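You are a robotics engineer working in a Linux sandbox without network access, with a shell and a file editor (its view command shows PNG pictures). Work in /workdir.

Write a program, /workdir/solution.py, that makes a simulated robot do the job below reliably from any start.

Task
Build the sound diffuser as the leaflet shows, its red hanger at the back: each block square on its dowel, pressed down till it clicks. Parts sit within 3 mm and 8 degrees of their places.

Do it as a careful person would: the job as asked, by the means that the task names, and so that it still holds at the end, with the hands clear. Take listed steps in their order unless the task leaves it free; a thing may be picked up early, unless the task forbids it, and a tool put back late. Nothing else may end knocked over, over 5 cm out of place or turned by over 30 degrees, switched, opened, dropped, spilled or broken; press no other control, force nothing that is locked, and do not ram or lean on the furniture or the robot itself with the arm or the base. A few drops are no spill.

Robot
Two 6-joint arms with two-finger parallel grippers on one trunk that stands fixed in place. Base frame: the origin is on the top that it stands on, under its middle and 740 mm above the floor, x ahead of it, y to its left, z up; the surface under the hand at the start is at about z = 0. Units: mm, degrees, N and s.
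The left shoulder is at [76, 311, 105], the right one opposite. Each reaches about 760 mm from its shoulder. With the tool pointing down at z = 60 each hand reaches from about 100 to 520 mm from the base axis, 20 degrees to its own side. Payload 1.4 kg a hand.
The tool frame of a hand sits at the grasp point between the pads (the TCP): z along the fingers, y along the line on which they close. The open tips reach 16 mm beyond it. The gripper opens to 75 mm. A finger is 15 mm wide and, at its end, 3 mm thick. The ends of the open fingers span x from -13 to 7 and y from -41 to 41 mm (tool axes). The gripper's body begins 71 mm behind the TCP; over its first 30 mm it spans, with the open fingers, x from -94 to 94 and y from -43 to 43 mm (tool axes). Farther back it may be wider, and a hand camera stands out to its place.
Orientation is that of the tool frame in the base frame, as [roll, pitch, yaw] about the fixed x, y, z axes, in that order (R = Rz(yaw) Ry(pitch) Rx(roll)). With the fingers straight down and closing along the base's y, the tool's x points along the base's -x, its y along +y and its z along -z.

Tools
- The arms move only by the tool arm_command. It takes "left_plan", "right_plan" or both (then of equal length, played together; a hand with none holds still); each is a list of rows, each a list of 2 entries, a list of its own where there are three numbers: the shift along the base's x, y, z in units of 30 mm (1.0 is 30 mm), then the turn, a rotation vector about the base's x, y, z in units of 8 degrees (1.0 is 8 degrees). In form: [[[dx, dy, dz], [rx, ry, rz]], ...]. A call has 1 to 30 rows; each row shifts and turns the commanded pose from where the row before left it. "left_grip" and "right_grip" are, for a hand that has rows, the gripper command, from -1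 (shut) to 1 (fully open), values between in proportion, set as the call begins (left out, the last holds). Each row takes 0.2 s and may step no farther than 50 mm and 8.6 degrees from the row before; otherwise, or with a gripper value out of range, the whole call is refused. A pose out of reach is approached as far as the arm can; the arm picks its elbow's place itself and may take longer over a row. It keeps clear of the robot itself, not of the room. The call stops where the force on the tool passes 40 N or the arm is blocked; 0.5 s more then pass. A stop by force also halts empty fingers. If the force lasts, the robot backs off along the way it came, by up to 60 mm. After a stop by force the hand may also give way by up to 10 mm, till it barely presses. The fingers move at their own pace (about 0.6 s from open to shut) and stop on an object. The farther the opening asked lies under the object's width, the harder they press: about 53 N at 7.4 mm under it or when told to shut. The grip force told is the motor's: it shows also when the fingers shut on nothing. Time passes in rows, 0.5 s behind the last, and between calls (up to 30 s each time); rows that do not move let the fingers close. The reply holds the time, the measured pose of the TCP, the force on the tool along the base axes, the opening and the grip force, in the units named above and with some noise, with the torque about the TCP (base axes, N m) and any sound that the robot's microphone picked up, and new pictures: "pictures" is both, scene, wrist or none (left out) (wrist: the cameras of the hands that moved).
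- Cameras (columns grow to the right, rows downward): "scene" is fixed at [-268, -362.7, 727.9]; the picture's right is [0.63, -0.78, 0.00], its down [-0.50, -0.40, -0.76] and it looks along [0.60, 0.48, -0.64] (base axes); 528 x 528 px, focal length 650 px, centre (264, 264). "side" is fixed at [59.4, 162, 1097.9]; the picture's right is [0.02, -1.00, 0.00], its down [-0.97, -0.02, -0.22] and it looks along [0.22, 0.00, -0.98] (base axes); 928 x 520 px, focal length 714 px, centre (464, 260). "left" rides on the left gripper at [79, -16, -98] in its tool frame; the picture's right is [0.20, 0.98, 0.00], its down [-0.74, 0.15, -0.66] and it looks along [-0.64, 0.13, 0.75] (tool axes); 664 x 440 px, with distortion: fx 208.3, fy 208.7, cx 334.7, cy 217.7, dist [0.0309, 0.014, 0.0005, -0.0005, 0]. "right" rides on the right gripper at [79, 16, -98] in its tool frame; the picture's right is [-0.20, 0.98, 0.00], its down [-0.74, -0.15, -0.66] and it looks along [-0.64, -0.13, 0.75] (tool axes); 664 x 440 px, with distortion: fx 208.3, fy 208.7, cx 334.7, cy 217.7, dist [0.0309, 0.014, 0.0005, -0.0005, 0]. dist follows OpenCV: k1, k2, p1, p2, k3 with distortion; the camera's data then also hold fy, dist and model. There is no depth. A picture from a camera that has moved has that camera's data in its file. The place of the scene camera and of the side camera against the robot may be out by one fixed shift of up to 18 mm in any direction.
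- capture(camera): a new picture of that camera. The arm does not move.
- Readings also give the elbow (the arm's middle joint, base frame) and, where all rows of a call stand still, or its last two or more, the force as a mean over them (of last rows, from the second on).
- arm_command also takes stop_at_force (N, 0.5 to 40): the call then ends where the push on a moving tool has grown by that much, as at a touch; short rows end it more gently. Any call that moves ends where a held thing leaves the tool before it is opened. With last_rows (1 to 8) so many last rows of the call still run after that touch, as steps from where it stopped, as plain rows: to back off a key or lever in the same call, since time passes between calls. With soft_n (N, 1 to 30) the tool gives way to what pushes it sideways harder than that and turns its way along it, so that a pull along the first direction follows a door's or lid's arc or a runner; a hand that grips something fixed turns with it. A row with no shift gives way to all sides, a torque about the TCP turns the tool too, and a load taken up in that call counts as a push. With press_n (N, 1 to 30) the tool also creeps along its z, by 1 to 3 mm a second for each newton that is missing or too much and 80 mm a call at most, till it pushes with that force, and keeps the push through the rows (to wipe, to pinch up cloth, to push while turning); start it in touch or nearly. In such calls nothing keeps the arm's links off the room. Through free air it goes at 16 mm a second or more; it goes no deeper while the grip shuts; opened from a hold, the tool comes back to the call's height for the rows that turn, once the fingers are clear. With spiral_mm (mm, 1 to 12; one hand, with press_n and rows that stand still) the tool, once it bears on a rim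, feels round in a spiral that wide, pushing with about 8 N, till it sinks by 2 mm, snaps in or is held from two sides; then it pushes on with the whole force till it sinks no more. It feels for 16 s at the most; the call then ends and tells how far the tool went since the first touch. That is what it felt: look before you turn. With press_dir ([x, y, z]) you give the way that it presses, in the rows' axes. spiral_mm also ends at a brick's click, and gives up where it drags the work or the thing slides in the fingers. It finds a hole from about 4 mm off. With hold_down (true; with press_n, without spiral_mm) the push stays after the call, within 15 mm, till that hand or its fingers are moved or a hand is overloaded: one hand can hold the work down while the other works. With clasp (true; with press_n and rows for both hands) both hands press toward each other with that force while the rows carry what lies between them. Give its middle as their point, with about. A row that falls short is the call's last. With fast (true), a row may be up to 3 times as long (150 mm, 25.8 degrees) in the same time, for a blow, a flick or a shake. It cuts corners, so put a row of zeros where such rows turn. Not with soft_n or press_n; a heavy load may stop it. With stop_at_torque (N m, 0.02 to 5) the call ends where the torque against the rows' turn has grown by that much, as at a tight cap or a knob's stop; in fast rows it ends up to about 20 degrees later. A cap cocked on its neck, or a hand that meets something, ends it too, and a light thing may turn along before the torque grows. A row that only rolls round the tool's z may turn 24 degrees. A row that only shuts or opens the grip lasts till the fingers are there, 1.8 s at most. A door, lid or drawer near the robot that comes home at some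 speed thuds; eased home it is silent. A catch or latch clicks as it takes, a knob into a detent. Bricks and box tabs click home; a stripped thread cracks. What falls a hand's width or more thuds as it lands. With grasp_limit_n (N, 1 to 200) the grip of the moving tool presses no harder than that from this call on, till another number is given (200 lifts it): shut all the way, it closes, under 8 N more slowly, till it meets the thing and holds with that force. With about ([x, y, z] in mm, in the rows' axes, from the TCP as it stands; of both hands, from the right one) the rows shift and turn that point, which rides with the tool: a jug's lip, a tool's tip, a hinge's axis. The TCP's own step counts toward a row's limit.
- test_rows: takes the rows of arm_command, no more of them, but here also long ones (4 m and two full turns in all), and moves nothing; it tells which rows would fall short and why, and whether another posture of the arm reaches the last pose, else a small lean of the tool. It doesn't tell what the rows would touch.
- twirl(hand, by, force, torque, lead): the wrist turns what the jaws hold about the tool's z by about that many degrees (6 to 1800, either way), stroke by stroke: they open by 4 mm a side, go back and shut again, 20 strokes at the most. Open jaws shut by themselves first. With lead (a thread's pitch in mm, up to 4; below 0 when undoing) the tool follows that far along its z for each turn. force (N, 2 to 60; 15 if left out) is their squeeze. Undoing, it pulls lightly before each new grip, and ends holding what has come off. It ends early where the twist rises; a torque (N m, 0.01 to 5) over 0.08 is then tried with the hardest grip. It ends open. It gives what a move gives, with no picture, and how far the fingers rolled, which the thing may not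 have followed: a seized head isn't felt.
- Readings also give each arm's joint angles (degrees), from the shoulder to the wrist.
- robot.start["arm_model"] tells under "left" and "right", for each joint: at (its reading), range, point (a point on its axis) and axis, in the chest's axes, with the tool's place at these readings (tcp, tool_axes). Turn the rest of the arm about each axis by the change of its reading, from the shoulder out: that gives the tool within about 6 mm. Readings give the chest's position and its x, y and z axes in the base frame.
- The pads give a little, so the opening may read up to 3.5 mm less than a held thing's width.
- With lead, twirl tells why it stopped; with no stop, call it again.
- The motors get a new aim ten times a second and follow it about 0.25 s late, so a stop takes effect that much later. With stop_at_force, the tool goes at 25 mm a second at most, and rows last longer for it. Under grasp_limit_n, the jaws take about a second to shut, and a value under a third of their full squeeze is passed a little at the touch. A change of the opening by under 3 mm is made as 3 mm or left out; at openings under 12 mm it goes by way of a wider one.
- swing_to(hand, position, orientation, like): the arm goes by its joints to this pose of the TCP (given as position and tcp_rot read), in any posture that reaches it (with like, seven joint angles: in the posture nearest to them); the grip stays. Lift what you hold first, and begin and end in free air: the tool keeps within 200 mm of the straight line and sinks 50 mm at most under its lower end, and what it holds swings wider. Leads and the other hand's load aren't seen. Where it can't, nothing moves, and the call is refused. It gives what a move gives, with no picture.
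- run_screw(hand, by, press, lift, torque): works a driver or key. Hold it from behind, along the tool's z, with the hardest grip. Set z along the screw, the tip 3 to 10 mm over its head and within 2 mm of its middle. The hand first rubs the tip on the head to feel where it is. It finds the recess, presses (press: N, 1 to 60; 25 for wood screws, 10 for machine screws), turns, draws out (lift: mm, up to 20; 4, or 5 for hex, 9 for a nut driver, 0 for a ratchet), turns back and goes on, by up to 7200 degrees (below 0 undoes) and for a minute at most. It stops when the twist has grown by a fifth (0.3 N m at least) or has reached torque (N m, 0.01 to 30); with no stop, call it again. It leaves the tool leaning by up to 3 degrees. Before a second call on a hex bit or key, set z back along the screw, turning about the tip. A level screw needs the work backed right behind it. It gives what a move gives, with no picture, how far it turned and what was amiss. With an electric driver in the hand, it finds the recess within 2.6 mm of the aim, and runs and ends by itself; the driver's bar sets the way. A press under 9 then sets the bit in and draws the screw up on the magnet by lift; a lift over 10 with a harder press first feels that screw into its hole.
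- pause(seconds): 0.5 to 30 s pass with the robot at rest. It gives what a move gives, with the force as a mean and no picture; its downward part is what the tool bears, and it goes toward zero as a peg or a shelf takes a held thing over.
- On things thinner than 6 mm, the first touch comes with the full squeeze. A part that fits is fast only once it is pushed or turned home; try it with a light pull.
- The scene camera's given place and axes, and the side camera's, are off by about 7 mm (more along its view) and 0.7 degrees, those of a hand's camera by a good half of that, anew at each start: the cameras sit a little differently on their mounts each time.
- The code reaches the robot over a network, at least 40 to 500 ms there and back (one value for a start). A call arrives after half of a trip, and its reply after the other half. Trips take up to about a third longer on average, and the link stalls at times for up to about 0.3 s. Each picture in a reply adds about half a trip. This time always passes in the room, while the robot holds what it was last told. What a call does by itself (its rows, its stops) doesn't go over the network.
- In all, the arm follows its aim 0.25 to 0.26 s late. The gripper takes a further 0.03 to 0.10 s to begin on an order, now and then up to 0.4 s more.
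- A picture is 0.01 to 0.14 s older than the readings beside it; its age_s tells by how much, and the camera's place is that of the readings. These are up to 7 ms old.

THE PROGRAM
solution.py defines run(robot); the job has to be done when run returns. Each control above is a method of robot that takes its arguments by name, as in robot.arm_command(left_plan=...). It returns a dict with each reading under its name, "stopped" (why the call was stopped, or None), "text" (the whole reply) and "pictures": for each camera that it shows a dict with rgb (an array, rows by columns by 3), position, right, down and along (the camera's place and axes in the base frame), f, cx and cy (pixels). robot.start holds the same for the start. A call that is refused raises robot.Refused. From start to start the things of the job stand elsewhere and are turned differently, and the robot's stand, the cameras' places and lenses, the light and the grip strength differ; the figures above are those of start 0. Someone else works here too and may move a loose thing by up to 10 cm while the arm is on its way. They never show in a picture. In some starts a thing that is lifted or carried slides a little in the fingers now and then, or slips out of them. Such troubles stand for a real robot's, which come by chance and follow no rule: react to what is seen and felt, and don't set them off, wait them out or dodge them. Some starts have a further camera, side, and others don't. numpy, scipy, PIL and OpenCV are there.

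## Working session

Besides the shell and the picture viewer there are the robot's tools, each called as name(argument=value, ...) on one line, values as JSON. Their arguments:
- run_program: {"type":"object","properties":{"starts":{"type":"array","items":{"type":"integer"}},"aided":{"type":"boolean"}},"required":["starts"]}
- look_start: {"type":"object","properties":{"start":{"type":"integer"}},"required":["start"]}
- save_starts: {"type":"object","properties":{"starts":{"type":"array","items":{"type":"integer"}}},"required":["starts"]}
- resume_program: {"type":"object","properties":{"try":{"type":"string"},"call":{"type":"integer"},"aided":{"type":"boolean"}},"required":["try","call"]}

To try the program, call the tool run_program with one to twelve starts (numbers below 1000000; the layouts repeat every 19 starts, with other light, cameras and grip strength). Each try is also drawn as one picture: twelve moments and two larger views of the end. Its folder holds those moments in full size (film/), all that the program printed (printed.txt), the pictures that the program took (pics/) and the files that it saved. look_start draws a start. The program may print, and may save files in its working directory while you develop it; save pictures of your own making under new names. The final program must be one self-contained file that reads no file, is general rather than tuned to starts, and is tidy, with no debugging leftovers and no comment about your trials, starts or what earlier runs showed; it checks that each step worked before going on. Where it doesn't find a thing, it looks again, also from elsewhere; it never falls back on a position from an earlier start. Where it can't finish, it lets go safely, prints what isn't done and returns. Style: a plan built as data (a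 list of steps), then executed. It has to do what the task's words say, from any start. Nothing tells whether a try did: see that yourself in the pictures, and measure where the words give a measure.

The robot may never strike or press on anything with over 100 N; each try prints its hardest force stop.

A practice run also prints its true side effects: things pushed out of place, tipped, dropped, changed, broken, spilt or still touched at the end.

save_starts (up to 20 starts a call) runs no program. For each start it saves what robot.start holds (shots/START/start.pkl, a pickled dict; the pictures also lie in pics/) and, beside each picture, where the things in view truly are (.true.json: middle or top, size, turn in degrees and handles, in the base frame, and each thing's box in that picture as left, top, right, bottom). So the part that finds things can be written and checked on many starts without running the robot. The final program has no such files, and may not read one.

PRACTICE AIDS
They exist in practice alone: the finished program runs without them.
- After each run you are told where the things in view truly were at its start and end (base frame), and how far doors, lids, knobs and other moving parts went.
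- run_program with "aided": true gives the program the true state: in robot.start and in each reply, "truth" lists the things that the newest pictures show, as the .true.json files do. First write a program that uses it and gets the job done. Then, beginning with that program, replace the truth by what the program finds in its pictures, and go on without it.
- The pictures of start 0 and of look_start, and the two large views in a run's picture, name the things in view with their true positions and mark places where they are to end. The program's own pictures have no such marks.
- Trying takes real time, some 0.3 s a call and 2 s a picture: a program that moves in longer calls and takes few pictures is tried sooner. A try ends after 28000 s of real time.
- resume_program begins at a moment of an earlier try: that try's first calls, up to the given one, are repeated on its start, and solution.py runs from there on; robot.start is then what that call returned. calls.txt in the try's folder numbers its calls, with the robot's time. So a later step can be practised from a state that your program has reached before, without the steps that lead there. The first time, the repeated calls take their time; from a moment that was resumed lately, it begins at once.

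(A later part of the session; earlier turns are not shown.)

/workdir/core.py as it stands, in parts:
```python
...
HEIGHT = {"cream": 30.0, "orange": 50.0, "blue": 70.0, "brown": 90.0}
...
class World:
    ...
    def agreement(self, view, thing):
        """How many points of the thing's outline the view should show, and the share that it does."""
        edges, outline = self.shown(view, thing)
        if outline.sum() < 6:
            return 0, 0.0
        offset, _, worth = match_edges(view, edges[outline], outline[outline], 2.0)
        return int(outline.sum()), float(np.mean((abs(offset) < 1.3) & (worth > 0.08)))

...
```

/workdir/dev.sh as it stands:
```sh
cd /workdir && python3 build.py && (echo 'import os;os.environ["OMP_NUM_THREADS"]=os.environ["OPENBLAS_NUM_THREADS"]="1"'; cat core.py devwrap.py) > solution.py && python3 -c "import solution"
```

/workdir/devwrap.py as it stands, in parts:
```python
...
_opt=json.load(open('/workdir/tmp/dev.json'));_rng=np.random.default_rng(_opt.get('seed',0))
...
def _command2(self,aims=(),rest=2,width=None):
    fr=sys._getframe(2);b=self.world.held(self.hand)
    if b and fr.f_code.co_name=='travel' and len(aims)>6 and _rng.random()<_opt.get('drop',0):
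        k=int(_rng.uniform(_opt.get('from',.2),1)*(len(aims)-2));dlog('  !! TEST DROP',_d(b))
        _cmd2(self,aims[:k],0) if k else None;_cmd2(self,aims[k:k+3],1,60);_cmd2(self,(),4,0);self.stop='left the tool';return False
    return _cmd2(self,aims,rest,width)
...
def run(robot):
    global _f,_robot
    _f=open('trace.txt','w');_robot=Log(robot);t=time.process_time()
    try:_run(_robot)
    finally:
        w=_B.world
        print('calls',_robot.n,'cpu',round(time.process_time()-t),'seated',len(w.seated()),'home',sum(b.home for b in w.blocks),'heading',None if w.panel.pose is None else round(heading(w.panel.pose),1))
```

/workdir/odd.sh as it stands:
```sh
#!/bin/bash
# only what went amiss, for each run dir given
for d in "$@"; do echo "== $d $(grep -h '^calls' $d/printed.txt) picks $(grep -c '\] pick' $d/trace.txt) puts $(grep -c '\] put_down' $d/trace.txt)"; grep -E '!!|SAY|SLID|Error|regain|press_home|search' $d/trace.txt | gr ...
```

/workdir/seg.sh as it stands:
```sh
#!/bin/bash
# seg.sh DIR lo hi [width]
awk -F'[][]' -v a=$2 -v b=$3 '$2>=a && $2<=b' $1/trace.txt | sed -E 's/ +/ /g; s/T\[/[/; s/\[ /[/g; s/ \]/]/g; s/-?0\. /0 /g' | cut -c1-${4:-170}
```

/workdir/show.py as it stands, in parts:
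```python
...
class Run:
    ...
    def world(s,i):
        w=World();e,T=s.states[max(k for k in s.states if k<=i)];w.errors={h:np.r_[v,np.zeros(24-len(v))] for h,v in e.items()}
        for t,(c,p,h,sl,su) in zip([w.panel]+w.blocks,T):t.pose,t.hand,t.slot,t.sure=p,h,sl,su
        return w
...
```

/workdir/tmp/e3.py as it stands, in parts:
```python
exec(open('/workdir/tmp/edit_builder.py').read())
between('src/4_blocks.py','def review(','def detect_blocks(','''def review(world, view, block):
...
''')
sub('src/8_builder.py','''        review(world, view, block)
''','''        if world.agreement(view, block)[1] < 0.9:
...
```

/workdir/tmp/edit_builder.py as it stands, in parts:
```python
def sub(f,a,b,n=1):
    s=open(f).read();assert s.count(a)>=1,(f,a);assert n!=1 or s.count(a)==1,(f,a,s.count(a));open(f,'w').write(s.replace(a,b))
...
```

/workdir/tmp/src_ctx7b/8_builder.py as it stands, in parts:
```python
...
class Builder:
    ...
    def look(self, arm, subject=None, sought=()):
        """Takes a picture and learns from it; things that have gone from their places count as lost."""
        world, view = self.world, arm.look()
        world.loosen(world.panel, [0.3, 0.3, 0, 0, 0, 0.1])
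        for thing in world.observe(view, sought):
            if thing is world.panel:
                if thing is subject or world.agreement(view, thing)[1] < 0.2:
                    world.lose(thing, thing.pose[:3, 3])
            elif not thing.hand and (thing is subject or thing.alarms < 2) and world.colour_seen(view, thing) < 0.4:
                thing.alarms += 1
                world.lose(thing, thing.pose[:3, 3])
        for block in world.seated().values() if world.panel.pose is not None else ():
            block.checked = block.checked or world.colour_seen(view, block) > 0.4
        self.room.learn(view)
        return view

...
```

run_program(starts=[0,5,6,8,13,15,16,18], aided=true)

```text
start 0: the program ran to its end; ended at 1750 s after 892 calls; force stops 0; side effects: none; picture: runs/022_start0/film.png
truly, at the start (base frame, mm): diffuser panel middle [294.0, 184.0, 14.0], turned -90.0 degrees; brown diffuser block middle [439.0, 539.0, 51.0], turned -88.0 degrees; brown diffuser block middle [450.0, -12.0, 51.0], turned -82.0 degrees; brown diffuser block middle [439.0, 465.0, 51.0], turned -86.0 degrees; brown diffuser block middle [453.0, -86.0, 51.0], turned -92.0 degrees; brown diffuser block middle [439.0, 391.0, 51.0], turned -93.0 degrees; blue diffuser block middle [428.0, -252.0, 20.0], turned 0.0 degrees; blue diffuser block middle [391.0, 628.0, 20.0], turned -3.0 degrees; blue diffuser block middle [376.0, -15.0, 41.0], turned -83.0 degrees; blue diffuser block middle [365.0, 465.0, 41.0], turned -86.0 degrees; orange diffuser block middle [379.0, -89.0, 31.0], turned -88.0 degrees; orange diffuser block middle [375.0, 397.0, 26.0], turned 7.0 degrees; orange diffuser block middle [382.0, -163.0, 31.0], turned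 -91.0 degrees; orange diffuser block middle [278.0, 620.0, 20.0], turned 133.0 degrees; cream diffuser block middle [302.0, -18.0, 21.0], turned -89.0 degrees; cream diffuser block middle [291.0, 465.0, 21.0], turned -90.0 degrees
truly, at the end (base frame, mm): diffuser panel middle [340.0, 171.0, 14.0], turned -89.0 degrees; brown diffuser block middle [283.0, 275.0, 59.0], turned -89.0 degrees; brown diffuser block middle [285.0, 107.0, 59.0], turned 1.0 degrees; brown diffuser block middle [325.0, 234.0, 59.0], turned -89.0 degrees; brown diffuser block middle [328.0, 66.0, 59.0], turned -89.0 degrees; brown diffuser block middle [368.0, 192.0, 59.0], turned -179.0 degrees; blue diffuser block middle [367.0, 276.0, 49.0], turned 1.0 degrees; blue diffuser block middle [369.0, 109.0, 49.0], turned 91.0 degrees; blue diffuser block middle [284.0, 191.0, 49.0], turned -179.0 degrees; blue diffuser block middle [327.0, 150.0, 49.0], turned -89.0 degrees; orange diffuser block middle [285.0, 149.0, 39.0], turned 1.0 degrees; orange diffuser block middle [369.0, 151.0, 39.0], turned -179.0 degrees; orange diffuser block middle [286.0, 65.0, 39.0], turned -88.0 degrees; orange diffuser block middle [325.0, 276.0, 39.0], turned 90.0 degrees; cream diffuser block middle [367.0, 234.0, 29.0], turned -89.0 degrees; cream diffuser block middle [283.0, 233.0, 29.0], turned -89.0 degrees
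Trying again: a block has slipped out of the left hand.
Trying again: a block has slipped out of the left hand.
The diffuser is built.
calls 892 cpu 109 seated 18 home 18 heading -89.7

start 5: the program ran to its end; ended at 1974 s after 887 calls; force stops 0; side effects: none; picture: runs/022_start5/film.png
truly, at the start (base frame, mm): diffuser panel middle [341.0, 196.0, 14.0], turned 154.0 degrees; brown diffuser block middle [439.0, 539.0, 51.0], turned -88.0 degrees; brown diffuser block middle [439.0, -31.0, 51.0], turned -84.0 degrees; brown diffuser block middle [439.0, 465.0, 51.0], turned -86.0 degrees; brown diffuser block middle [439.0, -105.0, 51.0], turned -94.0 degrees; brown diffuser block middle [439.0, 391.0, 51.0], turned -93.0 degrees; blue diffuser block middle [439.0, -179.0, 41.0], turned -85.0 degrees; blue diffuser block middle [373.0, 625.0, 20.0], turned 3.0 degrees; blue diffuser block middle [365.0, -31.0, 41.0], turned -86.0 degrees; blue diffuser block middle [366.0, 477.0, 26.0], turned 59.0 degrees; orange diffuser block middle [364.0, -142.0, 26.0], turned 51.0 degrees; orange diffuser block middle [365.0, 391.0, 31.0], turned -93.0 degrees; orange diffuser block middle [400.0, -264.0, 20.0], turned -142.0 degrees; orange diffuser block middle [294.0, 621.0, 20.0], turned 174.0 degrees; cream diffuser block middle [291.0, -31.0, 21.0], turned -91.0 degrees; cream diffuser block middle [307.0, 450.0, 21.0], turned -2.0 degrees
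truly, at the end (base frame, mm): diffuser panel middle [342.0, 170.0, 14.0], turned -90.0 degrees; brown diffuser block middle [370.0, 191.0, 59.0], turned -90.0 degrees; brown diffuser block middle [327.0, 66.0, 59.0], turned 0.0 degrees; brown diffuser block middle [286.0, 276.0, 59.0], turned -90.0 degrees; brown diffuser block middle [285.0, 108.0, 59.0], turned -90.0 degrees; brown diffuser block middle [328.0, 234.0, 59.0], turned 180.0 degrees; blue diffuser block middle [369.0, 107.0, 49.0], turned -90.0 degrees; blue diffuser block middle [370.0, 275.0, 49.0], turned 179.0 degrees; blue diffuser block middle [327.0, 150.0, 49.0], turned -90.0 degrees; blue diffuser block middle [286.0, 192.0, 49.0], turned -1.0 degrees; orange diffuser block middle [285.0, 150.0, 39.0], turned 0.0 degrees; orange diffuser block middle [369.0, 149.0, 39.0], turned 179.0 degrees; orange diffuser block middle [285.0, 66.0, 39.0], turned 0.0 degrees; orange diffuser block middle [328.0, 276.0, 39.0], turned 180.0 degrees; cream diffuser block middle [286.0, 234.0, 29.0], turned -90.0 degrees; cream diffuser block middle [370.0, 233.0, 29.0], turned -1.0 degrees
Trying again: a block has slipped out of the left hand.
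The diffuser is built.
calls 887 cpu 105 seated 18 home 18 heading -90.5

start 6: the program ran to its end; ended at 1845 s after 896 calls; force stops 0; side effects: none; picture: runs/022_start6/film.png
truly, at the start (base frame, mm): diffuser panel middle [340.0, 53.0, 14.0], turned 14.0 degrees; brown diffuser block middle [439.0, 439.0, 51.0], turned -88.0 degrees; brown diffuser block middle [438.0, -130.0, 51.0], turned 87.0 degrees; brown diffuser block middle [439.0, 365.0, 51.0], turned -86.0 degrees; brown diffuser block middle [426.0, -196.0, 51.0], turned -93.0 degrees; brown diffuser block middle [439.0, 291.0, 51.0], turned -93.0 degrees; blue diffuser block middle [471.0, -362.0, 20.0], turned 179.0 degrees; blue diffuser block middle [308.0, 523.0, 20.0], turned 42.0 degrees; blue diffuser block middle [351.0, -123.0, 41.0], turned -85.0 degrees; blue diffuser block middle [349.0, 358.0, 26.0], turned 20.0 degrees; orange diffuser block middle [334.0, -253.0, 26.0], turned 77.0 degrees; orange diffuser block middle [365.0, 291.0, 31.0], turned -93.0 degrees; orange diffuser block middle [359.0, -355.0, 20.0], turned 104.0 degrees; orange diffuser block middle [291.0, 439.0, 31.0], turned -93.0 degrees; cream diffuser block middle [277.0, -124.0, 21.0], turned -90.0 degrees; cream diffuser block middle [291.0, 365.0, 21.0], turned -90.0 degrees
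truly, at the end (base frame, mm): diffuser panel middle [359.0, 75.0, 14.0], turned -90.0 degrees; brown diffuser block middle [302.0, 180.0, 59.0], turned -90.0 degrees; brown diffuser block middle [303.0, 12.0, 59.0], turned 90.0 degrees; brown diffuser block middle [387.0, 96.0, 59.0], turned -89.0 degrees; brown diffuser block middle [346.0, -30.0, 59.0], turned -179.0 degrees; brown diffuser block middle [344.0, 138.0, 59.0], turned -90.0 degrees; blue diffuser block middle [387.0, 12.0, 49.0], turned 0.0 degrees; blue diffuser block middle [386.0, 180.0, 49.0], turned -180.0 degrees; blue diffuser block middle [345.0, 54.0, 49.0], turned 1.0 degrees; blue diffuser block middle [303.0, 96.0, 49.0], turned 0.0 degrees; orange diffuser block middle [303.0, 54.0, 39.0], turned 91.0 degrees; orange diffuser block middle [344.0, 180.0, 39.0], turned -90.0 degrees; orange diffuser block middle [304.0, -30.0, 39.0], turned 1.0 degrees; orange diffuser block middle [387.0, 54.0, 39.0], turned 90.0 degrees; cream diffuser block middle [345.0, 96.0, 29.0], turned 1.0 degrees; cream diffuser block middle [302.0, 138.0, 29.0], turned -90.0 degrees
Trying again: a block has slipped out of the left hand.
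The diffuser is built.
calls 896 cpu 112 seated 18 home 18 heading -89.6

start 8: the program ran to its end; ended at 1393 s after 763 calls; force stops 0; side effects: none; picture: runs/022_start8/film.png
truly, at the start (base frame, mm): diffuser panel middle [240.0, 137.0, 14.0], turned -97.0 degrees; brown diffuser block middle [365.0, 579.0, 20.0], turned -28.0 degrees; brown diffuser block middle [389.0, -81.0, 51.0], turned -84.0 degrees; brown diffuser block middle [389.0, 415.0, 51.0], turned -86.0 degrees; brown diffuser block middle [389.0, -155.0, 51.0], turned -94.0 degrees; brown diffuser block middle [380.0, 341.0, 54.0], turned -93.0 degrees; blue diffuser block middle [389.0, -229.0, 41.0], turned -85.0 degrees; blue diffuser block middle [303.0, 484.0, 26.0], turned -97.0 degrees; blue diffuser block middle [315.0, -81.0, 41.0], turned -86.0 degrees; blue diffuser block middle [315.0, 415.0, 41.0], turned -86.0 degrees; orange diffuser block middle [315.0, -155.0, 31.0], turned -90.0 degrees; orange diffuser block middle [315.0, 341.0, 31.0], turned -93.0 degrees; orange diffuser block middle [315.0, -229.0, 31.0], turned -93.0 degrees; orange diffuser block middle [200.0, 574.0, 20.0], turned 88.0 degrees; cream diffuser block middle [260.0, -71.0, 21.0], turned -87.0 degrees; cream diffuser block middle [241.0, 415.0, 21.0], turned -90.0 degrees
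truly, at the end (base frame, mm): diffuser panel middle [338.0, 112.0, 14.0], turned -89.0 degrees; brown diffuser block middle [282.0, 217.0, 59.0], turned 180.0 degrees; brown diffuser block middle [283.0, 49.0, 59.0], turned -90.0 degrees; brown diffuser block middle [324.0, 175.0, 59.0], turned -90.0 degrees; brown diffuser block middle [325.0, 7.0, 59.0], turned 180.0 degrees; brown diffuser block middle [366.0, 133.0, 59.0], turned -180.0 degrees; blue diffuser block middle [367.0, 49.0, 49.0], turned -89.0 degrees; blue diffuser block middle [282.0, 133.0, 49.0], turned 0.0 degrees; blue diffuser block middle [325.0, 91.0, 49.0], turned -89.0 degrees; blue diffuser block middle [366.0, 217.0, 49.0], turned -89.0 degrees; orange diffuser block middle [283.0, 91.0, 39.0], turned 1.0 degrees; orange diffuser block middle [324.0, 217.0, 39.0], turned -89.0 degrees; orange diffuser block middle [283.0, 7.0, 39.0], turned 1.0 degrees; orange diffuser block middle [367.0, 91.0, 39.0], turned -90.0 degrees; cream diffuser block middle [324.0, 133.0, 29.0], turned 0.0 degrees; cream diffuser block middle [366.0, 175.0, 29.0], turned -89.0 degrees
Trying again: a block has slipped out of the right hand.
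Trying again: a block has slipped out of the left hand.
The diffuser is built.
calls 763 cpu 90 seated 18 home 18 heading -89.7

start 13: the program ran to its end; ended at 1386 s after 752 calls; force stops 0; side effects: none; picture: runs/022_start13/film.png
truly, at the start (base frame, mm): diffuser panel middle [316.0, 260.0, 14.0], turned -19.0 degrees; brown diffuser block middle [439.0, 589.0, 51.0], turned -88.0 degrees; brown diffuser block middle [426.0, 35.0, 51.0], turned -86.0 degrees; brown diffuser block middle [439.0, 515.0, 51.0], turned -86.0 degrees; brown diffuser block middle [425.0, -39.0, 51.0], turned -95.0 degrees; brown diffuser block middle [439.0, 441.0, 51.0], turned -93.0 degrees; blue diffuser block middle [449.0, -219.0, 20.0], turned -166.0 degrees; blue diffuser block middle [360.0, 676.0, 20.0], turned -163.0 degrees; blue diffuser block middle [352.0, 37.0, 41.0], turned -87.0 degrees; blue diffuser block middle [365.0, 515.0, 41.0], turned -86.0 degrees; orange diffuser block middle [351.0, -37.0, 31.0], turned -92.0 degrees; orange diffuser block middle [365.0, 441.0, 31.0], turned -93.0 degrees; orange diffuser block middle [339.0, -120.0, 26.0], turned -82.0 degrees; orange diffuser block middle [313.0, 582.0, 26.0], turned 135.0 degrees; cream diffuser block middle [278.0, 39.0, 21.0], turned -92.0 degrees; cream diffuser block middle [291.0, 515.0, 21.0], turned -90.0 degrees
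truly, at the end (base frame, mm): diffuser panel middle [352.0, 235.0, 14.0], turned -89.0 degrees; brown diffuser block middle [295.0, 339.0, 59.0], turned -88.0 degrees; brown diffuser block middle [340.0, 130.0, 59.0], turned -88.0 degrees; brown diffuser block middle [337.0, 298.0, 59.0], turned -179.0 degrees; brown diffuser block middle [297.0, 172.0, 59.0], turned 1.0 degrees; brown diffuser block middle [380.0, 257.0, 59.0], turned -178.0 degrees; blue diffuser block middle [296.0, 255.0, 49.0], turned -89.0 degrees; blue diffuser block middle [379.0, 341.0, 49.0], turned 91.0 degrees; blue diffuser block middle [381.0, 173.0, 49.0], turned -179.0 degrees; blue diffuser block middle [339.0, 214.0, 49.0], turned -90.0 degrees; orange diffuser block middle [298.0, 130.0, 39.0], turned -89.0 degrees; orange diffuser block middle [297.0, 213.0, 39.0], turned -89.0 degrees; orange diffuser block middle [381.0, 215.0, 39.0], turned 1.0 degrees; orange diffuser block middle [337.0, 340.0, 39.0], turned 91.0 degrees; cream diffuser block middle [338.0, 256.0, 29.0], turned -179.0 degrees; cream diffuser block middle [339.0, 172.0, 29.0], turned -89.0 degrees
Trying again: a block has slipped out of the left hand.
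The diffuser is built.
calls 752 cpu 87 seated 18 home 18 heading -89.5

start 15: the program ran to its end; ended at 1540 s after 877 calls; force stops 0; side effects: none; picture: runs/022_start15/film.png
truly, at the start (base frame, mm): diffuser panel middle [273.0, 82.0, 14.0], turned -24.0 degrees; brown diffuser block middle [439.0, 439.0, 51.0], turned -88.0 degrees; brown diffuser block middle [441.0, -119.0, 51.0], turned -82.0 degrees; brown diffuser block middle [439.0, 365.0, 51.0], turned -86.0 degrees; brown diffuser block middle [429.0, -201.0, 26.0], turned 41.0 degrees; brown diffuser block middle [439.0, 291.0, 51.0], turned -93.0 degrees; blue diffuser block middle [447.0, -267.0, 41.0], turned -82.0 degrees; blue diffuser block middle [363.0, 527.0, 20.0], turned -15.0 degrees; blue diffuser block middle [367.0, -122.0, 41.0], turned -83.0 degrees; blue diffuser block middle [365.0, 365.0, 41.0], turned -86.0 degrees; orange diffuser block middle [369.0, -182.0, 26.0], turned 82.0 degrees; orange diffuser block middle [365.0, 291.0, 31.0], turned -93.0 degrees; orange diffuser block middle [393.0, -364.0, 20.0], turned -91.0 degrees; orange diffuser block middle [251.0, 520.0, 20.0], turned -87.0 degrees; cream diffuser block middle [304.0, -118.0, 21.0], turned 113.0 degrees; cream diffuser block middle [291.0, 365.0, 21.0], turned -90.0 degrees
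truly, at the end (base frame, mm): diffuser panel middle [347.0, 82.0, 14.0], turned -89.0 degrees; brown diffuser block middle [289.0, 185.0, 59.0], turned -89.0 degrees; brown diffuser block middle [336.0, -23.0, 59.0], turned -88.0 degrees; brown diffuser block middle [332.0, 145.0, 59.0], turned -89.0 degrees; brown diffuser block middle [375.0, 104.0, 59.0], turned 92.0 degrees; brown diffuser block middle [293.0, 18.0, 59.0], turned -179.0 degrees; blue diffuser block middle [377.0, 20.0, 49.0], turned 2.0 degrees; blue diffuser block middle [372.0, 188.0, 49.0], turned 92.0 degrees; blue diffuser block middle [334.0, 61.0, 49.0], turned -88.0 degrees; blue diffuser block middle [291.0, 102.0, 49.0], turned -179.0 degrees; orange diffuser block middle [292.0, 60.0, 39.0], turned 2.0 degrees; orange diffuser block middle [331.0, 187.0, 39.0], turned -88.0 degrees; orange diffuser block middle [294.0, -24.0, 39.0], turned -87.0 degrees; orange diffuser block middle [376.0, 62.0, 39.0], turned 92.0 degrees; cream diffuser block middle [333.0, 103.0, 29.0], turned -178.0 degrees; cream diffuser block middle [374.0, 146.0, 29.0], turned -88.0 degrees
Trying again: a block has slipped out of the left hand.
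Trying again: something isn't where it was.
The diffuser is built.
calls 877 cpu 106 seated 18 home 18 heading -89.2

start 16: the program ran to its end; ended at 1509 s after 764 calls; force stops 0; side effects: none; picture: runs/022_start16/film.png
truly, at the start (base frame, mm): diffuser panel middle [300.0, 187.0, 14.0], turned -4.0 degrees; brown diffuser block middle [349.0, 586.0, 26.0], turned -17.0 degrees; brown diffuser block middle [389.0, 19.0, 51.0], turned -84.0 degrees; brown diffuser block middle [389.0, 515.0, 51.0], turned -86.0 degrees; brown diffuser block middle [389.0, -55.0, 51.0], turned -94.0 degrees; brown diffuser block middle [389.0, 441.0, 51.0], turned -93.0 degrees; blue diffuser block middle [254.0, -205.0, 20.0], turned 175.0 degrees; blue diffuser block middle [350.0, 672.0, 20.0], turned 160.0 degrees; blue diffuser block middle [315.0, 19.0, 41.0], turned -86.0 degrees; blue diffuser block middle [322.0, 526.0, 26.0], turned 99.0 degrees; orange diffuser block middle [315.0, -55.0, 31.0], turned -90.0 degrees; orange diffuser block middle [315.0, 441.0, 31.0], turned -93.0 degrees; orange diffuser block middle [315.0, -129.0, 31.0], turned -93.0 degrees; orange diffuser block middle [241.0, 589.0, 31.0], turned -93.0 degrees; cream diffuser block middle [241.0, 19.0, 21.0], turned -91.0 degrees; cream diffuser block middle [241.0, 515.0, 21.0], turned -90.0 degrees
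truly, at the end (base frame, mm): diffuser panel middle [344.0, 212.0, 14.0], turned -91.0 degrees; brown diffuser block middle [290.0, 318.0, 59.0], turned 180.0 degrees; brown diffuser block middle [329.0, 107.0, 59.0], turned -1.0 degrees; brown diffuser block middle [331.0, 275.0, 59.0], turned -91.0 degrees; brown diffuser block middle [287.0, 150.0, 59.0], turned -1.0 degrees; brown diffuser block middle [373.0, 233.0, 59.0], turned 180.0 degrees; blue diffuser block middle [289.0, 234.0, 49.0], turned -91.0 degrees; blue diffuser block middle [374.0, 317.0, 49.0], turned 179.0 degrees; blue diffuser block middle [371.0, 149.0, 49.0], turned 179.0 degrees; blue diffuser block middle [330.0, 191.0, 49.0], turned 179.0 degrees; orange diffuser block middle [287.0, 108.0, 39.0], turned 179.0 degrees; orange diffuser block middle [288.0, 192.0, 39.0], turned -91.0 degrees; orange diffuser block middle [372.0, 191.0, 39.0], turned -1.0 degrees; orange diffuser block middle [332.0, 317.0, 39.0], turned 179.0 degrees; cream diffuser block middle [373.0, 275.0, 29.0], turned -91.0 degrees; cream diffuser block middle [289.0, 276.0, 29.0], turned -91.0 degrees
Trying again: a block has slipped out of the right hand.
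The diffuser is built.
calls 764 cpu 93 seated 18 home 18 heading -90.2

start 18: the program ran to its end; ended at 1674 s after 808 calls; force stops 0; side effects: none; picture: runs/022_start18/film.png
truly, at the start (base frame, mm): diffuser panel middle [310.0, 180.0, 14.0], turned -30.0 degrees; brown diffuser block middle [439.0, 539.0, 51.0], turned -88.0 degrees; brown diffuser block middle [439.0, -31.0, 51.0], turned -84.0 degrees; brown diffuser block middle [439.0, 465.0, 51.0], turned -86.0 degrees; brown diffuser block middle [439.0, -105.0, 51.0], turned -94.0 degrees; brown diffuser block middle [439.0, 391.0, 51.0], turned -93.0 degrees; blue diffuser block middle [458.0, -253.0, 20.0], turned 2.0 degrees; blue diffuser block middle [379.0, 614.0, 20.0], turned -5.0 degrees; blue diffuser block middle [365.0, -31.0, 41.0], turned -86.0 degrees; blue diffuser block middle [365.0, 465.0, 41.0], turned -86.0 degrees; orange diffuser block middle [365.0, -105.0, 31.0], turned -90.0 degrees; orange diffuser block middle [365.0, 391.0, 31.0], turned -93.0 degrees; orange diffuser block middle [344.0, -268.0, 20.0], turned -77.0 degrees; orange diffuser block middle [272.0, 617.0, 20.0], turned -119.0 degrees; cream diffuser block middle [309.0, -37.0, 21.0], turned -9.0 degrees; cream diffuser block middle [291.0, 465.0, 21.0], turned -90.0 degrees
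truly, at the end (base frame, mm): diffuser panel middle [347.0, 161.0, 14.0], turned -90.0 degrees; brown diffuser block middle [290.0, 266.0, 59.0], turned -91.0 degrees; brown diffuser block middle [333.0, 56.0, 59.0], turned 0.0 degrees; brown diffuser block middle [333.0, 224.0, 59.0], turned -90.0 degrees; brown diffuser block middle [291.0, 98.0, 59.0], turned -90.0 degrees; brown diffuser block middle [375.0, 182.0, 59.0], turned -180.0 degrees; blue diffuser block middle [333.0, 140.0, 49.0], turned 0.0 degrees; blue diffuser block middle [374.0, 266.0, 49.0], turned -180.0 degrees; blue diffuser block middle [375.0, 98.0, 49.0], turned -179.0 degrees; blue diffuser block middle [291.0, 182.0, 49.0], turned 180.0 degrees; orange diffuser block middle [291.0, 56.0, 39.0], turned 1.0 degrees; orange diffuser block middle [291.0, 140.0, 39.0], turned -90.0 degrees; orange diffuser block middle [375.0, 140.0, 39.0], turned 1.0 degrees; orange diffuser block middle [332.0, 266.0, 39.0], turned 0.0 degrees; cream diffuser block middle [375.0, 224.0, 29.0], turned 0.0 degrees; cream diffuser block middle [291.0, 224.0, 29.0], turned -90.0 degrees
Trying again: something isn't where it was.
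Trying again: a block has slipped out of the left hand.
Trying again: the left arm was stopped: stopped in row 10 (left hand): the arm was blocked (arm near the robot's body); the commanded pose is now the measured one.
Trying again: the left arm was stopped: out of reach.
The diffuser is built.
calls 808 cpu 129 seated 18 home 18 heading -89.7
```

```bash
cd /workdir; for d in runs/022_*; do N=60 ./odd.sh $d | grep -v "RESYNC\|regain\|SAY\|lower -> " | cut -c1-75 | head -22; done
```

```text
== runs/022_start0 calls 892 cpu 109 seated 18 home 18 heading -89.7 picks 
[254] !! SPIRAL dz -10.5 [0.0, -0.7, 3.8] stopped in row 2 (right hand): it
[304] !! TEST DROP orange#15(hand)[2.9 0. 15.9]s6.0
[307] !! TROUBLE a block has slipped out of the left hand
[308] search ([354.2 131.2 0. ]) <9> 3
[499] !! TROUBLE a block has slipped out of the left hand
[500] search ([365.5 465.5 0. ]) <9> 3
[691] SLID [9.1 0. -3.9 0. 12.7 -0. ]
[692] !! insert -> False
[694] SLID [-5.5 0. 9. -0. -13.7 0. ]
[694] !! put_down -> False
[696] SLID [0.7 0. -5.8 0. 0.3 0. ]
== runs/022_start13 calls 752 cpu 87 seated 18 home 18 heading -89.5 picks 
[67] !! SPIRAL dz -0.3 [-2.8, 1.6, 8.6] None ['the left tool went since the
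[172] !! pick -> False
[314] !! TEST DROP orange#6(hand)[1.1 0. 15. ]s3.1
[317] !! TROUBLE a block has slipped out of the left hand
[318] search ([182.4 544.1 0. ]) <9> 3
== runs/022_start15 calls 877 cpu 106 seated 18 home 18 heading -89.2 picks
[283] !! TEST DROP orange#17(hand)[3.8 0. 15.8]s6.0
[286] !! TROUBLE a block has slipped out of the left hand
[287] search ([357.7 44.5 0. ]) <9> 3
[613] !! TROUBLE something isn't where it was
[615] search ([331.1 77. -0. ]) <9> 3
[777] !! SPIRAL dz -10.7 [-0.3, 2.2, 2.8] None ['the left tool went since t
== runs/022_start16 calls 764 cpu 93 seated 18 home 18 heading -90.2 picks 
[312] !! TEST DROP blue#0(hand)[14.7 0. 16.4]s2.0
[315] !! TROUBLE a block has slipped out of the right hand
[317] search ([369.8 -235.8 0. ]) <9> 3
== runs/022_start18 calls 808 cpu 129 seated 18 home 18 heading -89.7 picks
[213] !! SPIRAL dz -10.9 [-0.6, -1.1, 2.6] stopped in row 2 (right hand): i
[223] !! TROUBLE something isn't where it was
[225] search ([185.5 39.6 0. ]) <9> 3
[296] !! TEST DROP orange#17(hand)[-5. 0. 19.9]s6.0
[299] !! TROUBLE a block has slipped out of the left hand
[300] search ([197.4 157.9 0. ]) <9> 3
[308] !! TROUBLE the left arm was stopped: stopped in row 10 (left hand): t
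[311] !! TROUBLE the left arm was stopped: out of reach
[314] !! TROUBLE the left arm was stopped: out of reach
[317] !! pick -> False
[319] !! pick -> False
[447] !! SPIRAL dz -1.4 [-3.2, 3.3, 8.5] None ['the left tool went since th
== runs/022_start5 calls 887 cpu 105 seated 18 home 18 heading -90.5 picks 
[298] !! TEST DROP orange#3(hand)[2.6 0. 14.9]s6.0
[301] !! TROUBLE a block has slipped out of the left hand
[302] search ([373.4 126.2 0. ]) <9> 3
[494] !! SPIRAL dz -0.7 [-3.3, 1.8, 5.6] None ['the left tool went since th
== runs/022_start6 calls 896 cpu 112 seated 18 home 18 heading -89.6 picks 
[85] !! SPIRAL dz -10.8 [0.8, -1.5, 11.4] None ['the right tool went since 
[120] !! pick -> False
[303] !! TEST DROP orange#3(hand)[1.8 0. 14.6]s6.0
[306] !! TROUBLE a block has slipped out of the left hand
[307] search ([333.6 84. 0. ]) <9> 3
[317] !! pick -> False
[756] !! SPIRAL dz -36.5 [0.3, 0.2, 0.0] stopped in row 2 (right hand): it 
== runs/022_start8 calls 763 cpu 90 seated 18 home 18 heading -89.7 picks 2
[58] !! TROUBLE a block has slipped out of the right hand
[59] search ([372.3 -310.6 0. ]) <9> 3
[143] !! SPIRAL dz -10.1 [-0.1, -0.6, 3.2] stopped in row 2 (right hand): i
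[264] !! SPIRAL dz -10.1 [-1.5, -0.7, 3.8] stopped in row 2 (right hand): i
[300] !! pick -> False
[309] !! TEST DROP orange#3(hand)[-3.8 0. 15.3]s4.0
[312] !! TROUBLE a block has slipped out of the left hand
[314] search ([138.1 493.7 0. ]) <9> 3
[449] !! SPIRAL dz -12.1 [0.4, -1.1, 0.7] snap stopped in row 2 (left hand)
[752] !! SPIRAL dz -28.0 [-0.9, 0.0, 3.9] stopped in row 2 (left hand): it 
```

```bash
cd /workdir && ./seg.sh runs/022_start18 296 330 200 | head -50; echo; ./seg.sh runs/022_start15 604 630 200 | head -30
```

```text
[296] put_down orange#17(hand)[-5. 0 19.9]s6.0 [184. 148. 25.]t-180y180
[296] !! TEST DROP orange#17(hand)[-5. 0 19.9]s6.0
[298] cmd travel F [0.8 1.5 0.6] w 60.1 thud 
[299] !! TROUBLE a block has slipped out of the left hand
[299] recover
[300] regain
[300] search ([197.4 157.9 0.]) <9> 3
[302] look left wood:180/0.94[-0.4 -0.3 0 0 0 0.2] 
[304] look left wood:238/0.97[0.2 0.1 0 0 0 -0.1] 
[306] look left wood:289/0.91[0 0 0 0 0 0.] 
[306] find ( )
[306] pick orange#17_[124.9 360.2 23.1]s3.3 left [123.9 375.4 35.6]t-18y95
[307] cmd travel F [0.3 -0.2 -0.4] w 57.7 stopped in row 10 (left hand): the arm was blocked (arm near the robot's body); the commanded pose is now the measured one
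[308] !! TROUBLE the left arm was stopped: stopped in row 10 (left hand): the arm was blocked (arm near the robot's body); the commanded pose is now the measured one
[308] recover
[309] pick orange#17_[124.9 360.2 23.1]s3.3 left [123.9 375.4 35.6]t-18y95
[310] cmd travel F [-0.6 -0.9 0.1] w 57.7 out of reach
[311] !! TROUBLE the left arm was stopped: out of reach
[311] recover
[312] pick orange#17_[124.9 360.2 23.1]s3.3 left [123.9 375.4 35.6]t-18y95
[313] cmd travel F [0.1 0.3 0.4] w 57.7 out of reach
[314] !! TROUBLE the left arm was stopped: out of reach
[314] recover
[315] pick orange#17_[124.9 360.2 23.1]s3.3 left [124. 372.9 32.6]t-43y96
[317] look left wood:28/0.93[0 0 0 0 0 -0.] orange:36/0.69[0.2 -1.7 1.9 0.5 -0.1 0.8] 
[317] !! pick -> False
[317] pick orange#17|[124.2 350 28.]s0.0 left [134.8 351.3 39.3]t-45y6
[319] look left wood:29/0.59[-0.2 0 0 0 0 0.] orange:52/1.00[-0.5 0.9 0 -20.2 178.8 -0.4] 
[319] !! pick -> False
[319] pick orange#17_[123.7 350.9 28.]s4.0 left [134.2 352.1 34.3]t-45y6
[321] look left wood:28/0.82[3.6 -5.7 0 0 0 -1.4] orange:32/1.00[-0.3 0.3 0.1 0 0 0.1] 
[327] put_down orange#17(hand)[2.7 0 11.6]s6.0 [184. 148. 20.]t90y90
[330] look left wood:129/0.62[-0.2 1.3 0 0 0 0.3] orange:20/1.00[0 0.1 0.1 0 0 0.] 

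[605] look right wood:207/0.71[0 -2.3 0 0 0 0.] brown:68/0.96[0.3 0.2 0 0 0 -0.1] 
[610] put_down brown#11(hand)[-20.4 0 21.3]s6.0 [328. -164. 26.]t90y113
[613] look right wood:16/0.12[0 0 0 0 0 -0.] brown:31/0.94[-0.5 0.1 0.1 0 -0.1 0.] GONE wood#-1|[331.1 77. -0.]s0.0
[613] !! TROUBLE something isn't where it was
[613] recover
[615] regain
[615] search ([331.1 77. -0.]) <9> 3
[617] look right brown:31/0.94[-0.3 0 -0.1 0 0.2 0.] 
[619] look right brown:31/0.87[0.1 0 -0.1 0 0.2 -0.] 
[621] look right brown:31/0.97[-0.1 0 0.1 0 0.1 -0.] 
[621] find ( )
[621] put_down brown#11(hand)[-21.3 0.2 21.3]s6.0 [196. 148. 20.]t90y-90
[623] look right wood:139/0.78[-0.2 -0.5 0 0 0 0.1] brown:31/1.00[0.1 0 0 0 -0.1 -0.] 
[628] pick brown#16|[437.4 -123.3 51.1]s6.0 right [433.9 -123.5 85.6]t25y7
[630] look right wood:28/0.93[0.1 -0.4 0 0 0 -0.] brown:68/0.93[0.4 0.2 0 0 0 -0.2] 
```

```bash
cd /workdir && for d in runs/01[67]_* runs/02[12]_*; do grep -B3 -A4 "TROUBLE a block has slipped" $d/trace.txt | grep -v "TEST DROP" | awk -v d=$d '/^--/{print "";next} /cmd|search|insert|put_down| pick/{printf "%s | ", substr($0,1,58)} END{if(NR)print ""}' | sed -E 's/ +/ /g' | sed "s#^#${d#runs/} #" | cut -c1-210; done | head -50
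```

```text
017_start10 [317] pick orange#17|[364.3 291.5 31.5]s6.0 left T[363.7 | [325] cmd lift F [-0.5 -1.2 -1.8] w 1.7 stopped in | [327] search ([364.7 290.9 0. ]) <9> 3 | 
017_start10 [342] insert orange#17(hand)[10. 0. 25.4]s6.0 (0 3) | [343] cmd travel F [-1. -0.2 -1.5] w 0.0 stopped | [344] search ([402.9 281.6 0. ]) <9> 3 | 
017_start10 [603] insert blue#14(hand)[ 7.5 0. 25.5]s6.0 (0 0) | [604] cmd travel F [1.3 0. 1.2] w 0.0 thud stopped | [605] search ([341.7 401.4 0. ]) <9> 3 | 
017_start11 [323] insert orange#17(hand)[ 1.9 0. 16. ]s6.0 (1 0) | [324] cmd travel F [-0.8 -1. -1.2] w 0.0 stopped | [325] search ([197.2 448.7 0. ]) <9> 3 | 
017_start11 [661] pick brown#7|[441.6 437.7 51.5]s6.0 left T[441. 43 | [670] cmd lift F [ 0.3 -0.5 -1.3] w 0.0 stopped in | [672] search ([442.2 435.9 0. ]) <9> 3 | 
017_start12 [225] insert orange#15(hand)[ 2.6 0. 14.9]s5.7 (2 5) | [226] cmd travel F [-1. -2.6 -0.8] w 0.0 stopped | [227] search ([239.9 93.9 0. ]) <9> 3 | 
017_start12 [888] put_down brown#2(hand)[-19.1 0. 25.7]s6.0 T[316. | [890] cmd travel F [-0.5 0.9 0.6] w 0.0 stopped | [892] search ([314.3 412.3 0. ]) <9> 3 | 
017_start9 [805] put_down brown#2(hand)[-18. 0. 25.9]s6.0 T[364. | [806] cmd travel F [1. 1.8 0.2] w 0.0 stopped in | [808] search ([436.3 433.6 0. ]) <9> 3 | 
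021_start7 [514] put_down blue#14(hand)[-22.7 0. 24.3]s4.6 T[ 316 | [515] cmd travel F [-1.2 1.9 -0.5] w 0.0 stopped | [516] search ([349.9 -30.4 0. ]) <9> 3 | 
021_start7 [623] put_down blue#4(hand)[-12.9 0. 16.8]s6.0 T[172. | [624] cmd travel F [ 0.8 0. -0.5] w 8.0 stopped | [626] search ([173.6 459.5 0. ]) <9> 3 | 
021_start7 [907] put_down brown#16(hand)[-5.9 0. 20.5]s4.4 T[328. 4 | [908] cmd travel F [ 0. -0.3 -0.7] w 0.0 thud stop | [910] search ([331.9 436. 0. ]) <9> 3 | 
022_start0 [304] insert orange#15(hand)[ 2.9 0. 15.9]s6.0 (0 3) | [308] search ([354.2 131.2 0. ]) <9> 3 | 
022_start0 [498] insert blue#9(hand)[ 4.7 0. 25.3]s6.0 (1 3) | [499] cmd travel F [-1.4 -1. -0.7] w 0.0 stopped | [500] search ([365.5 465.5 0. ]) <9> 3 | 
022_start13 [314] put_down orange#6(hand)[ 1.1 0. 15. ]s3.1 T[172. 5 | [318] search ([182.4 544.1 0. ]) <9> 3 | 
022_start15 [283] insert orange#17(hand)[ 3.8 0. 15.8]s6.0 (0 3) | [287] search ([357.7 44.5 0. ]) <9> 3 | 
022_start16 [312] put_down blue#0(hand)[14.7 0. 16.4]s2.0 T[ 316. -2 | [317] search ([ 369.8 -235.8 0. ]) <9> 3 | 
022_start18 [296] put_down orange#17(hand)[-5. 0. 19.9]s6.0 T[184. | [298] cmd travel F [0.8 1.5 0.6] w 60.1 thud | [300] search ([197.4 157.9 0. ]) <9> 3 | 
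022_start5 [298] insert orange#3(hand)[ 2.6 0. 14.9]s6.0 (0 3) | [302] search ([373.4 126.2 0. ]) <9> 3 | 
022_start6 [303] insert orange#3(hand)[ 1.8 0. 14.6]s6.0 (0 3) | [307] search ([333.6 84. 0. ]) <9> 3 | 
022_start8 [57] insert cream#10(hand)[ 1.5 0. 15.9]s5.8 (0 5) | [58] cmd travel F [ 0.9 -1.2 0.8] w 0.0 stopped i | [59] search ([ 372.3 -310.6 0. ]) <9> 3 | 
022_start8 [309] put_down orange#3(hand)[-3.8 0. 15.3]s4.0 T[136. 4 | [314] search ([138.1 493.7 0. ]) <9> 3 | 
```

```bash
cd /workdir && python3 - <<'EOF'
exec(open('/workdir/tmp/edit_builder.py').read())
sub('devwrap.py',"if b and fr.f_code.co_name=='travel'","if b and b.colour in _opt.get('colours',HEIGHT) and fr.f_code.co_name=='travel'")
sub('devwrap.py',"    global _f,_robot\n","    global _f,_robot,_rng\n    _rng=np.random.default_rng(_opt.get('seed',0)+int(abs(sum(robot.start['left_position'])*10)))\n")
sub('src/8_builder.py','''                if thing is subject or world.agreement(view, thing)[1] < 0.2:
''','''                count, share = world.agreement(view, thing)
                if thing is subject or (count > 40 and share < 0.2):
''')
EOF
echo '{"drop":0.3,"from":0.3,"seed":2,"colours":["blue","brown"]}' > tmp/dev.json && bash dev.sh
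```

```text
(no output)
```

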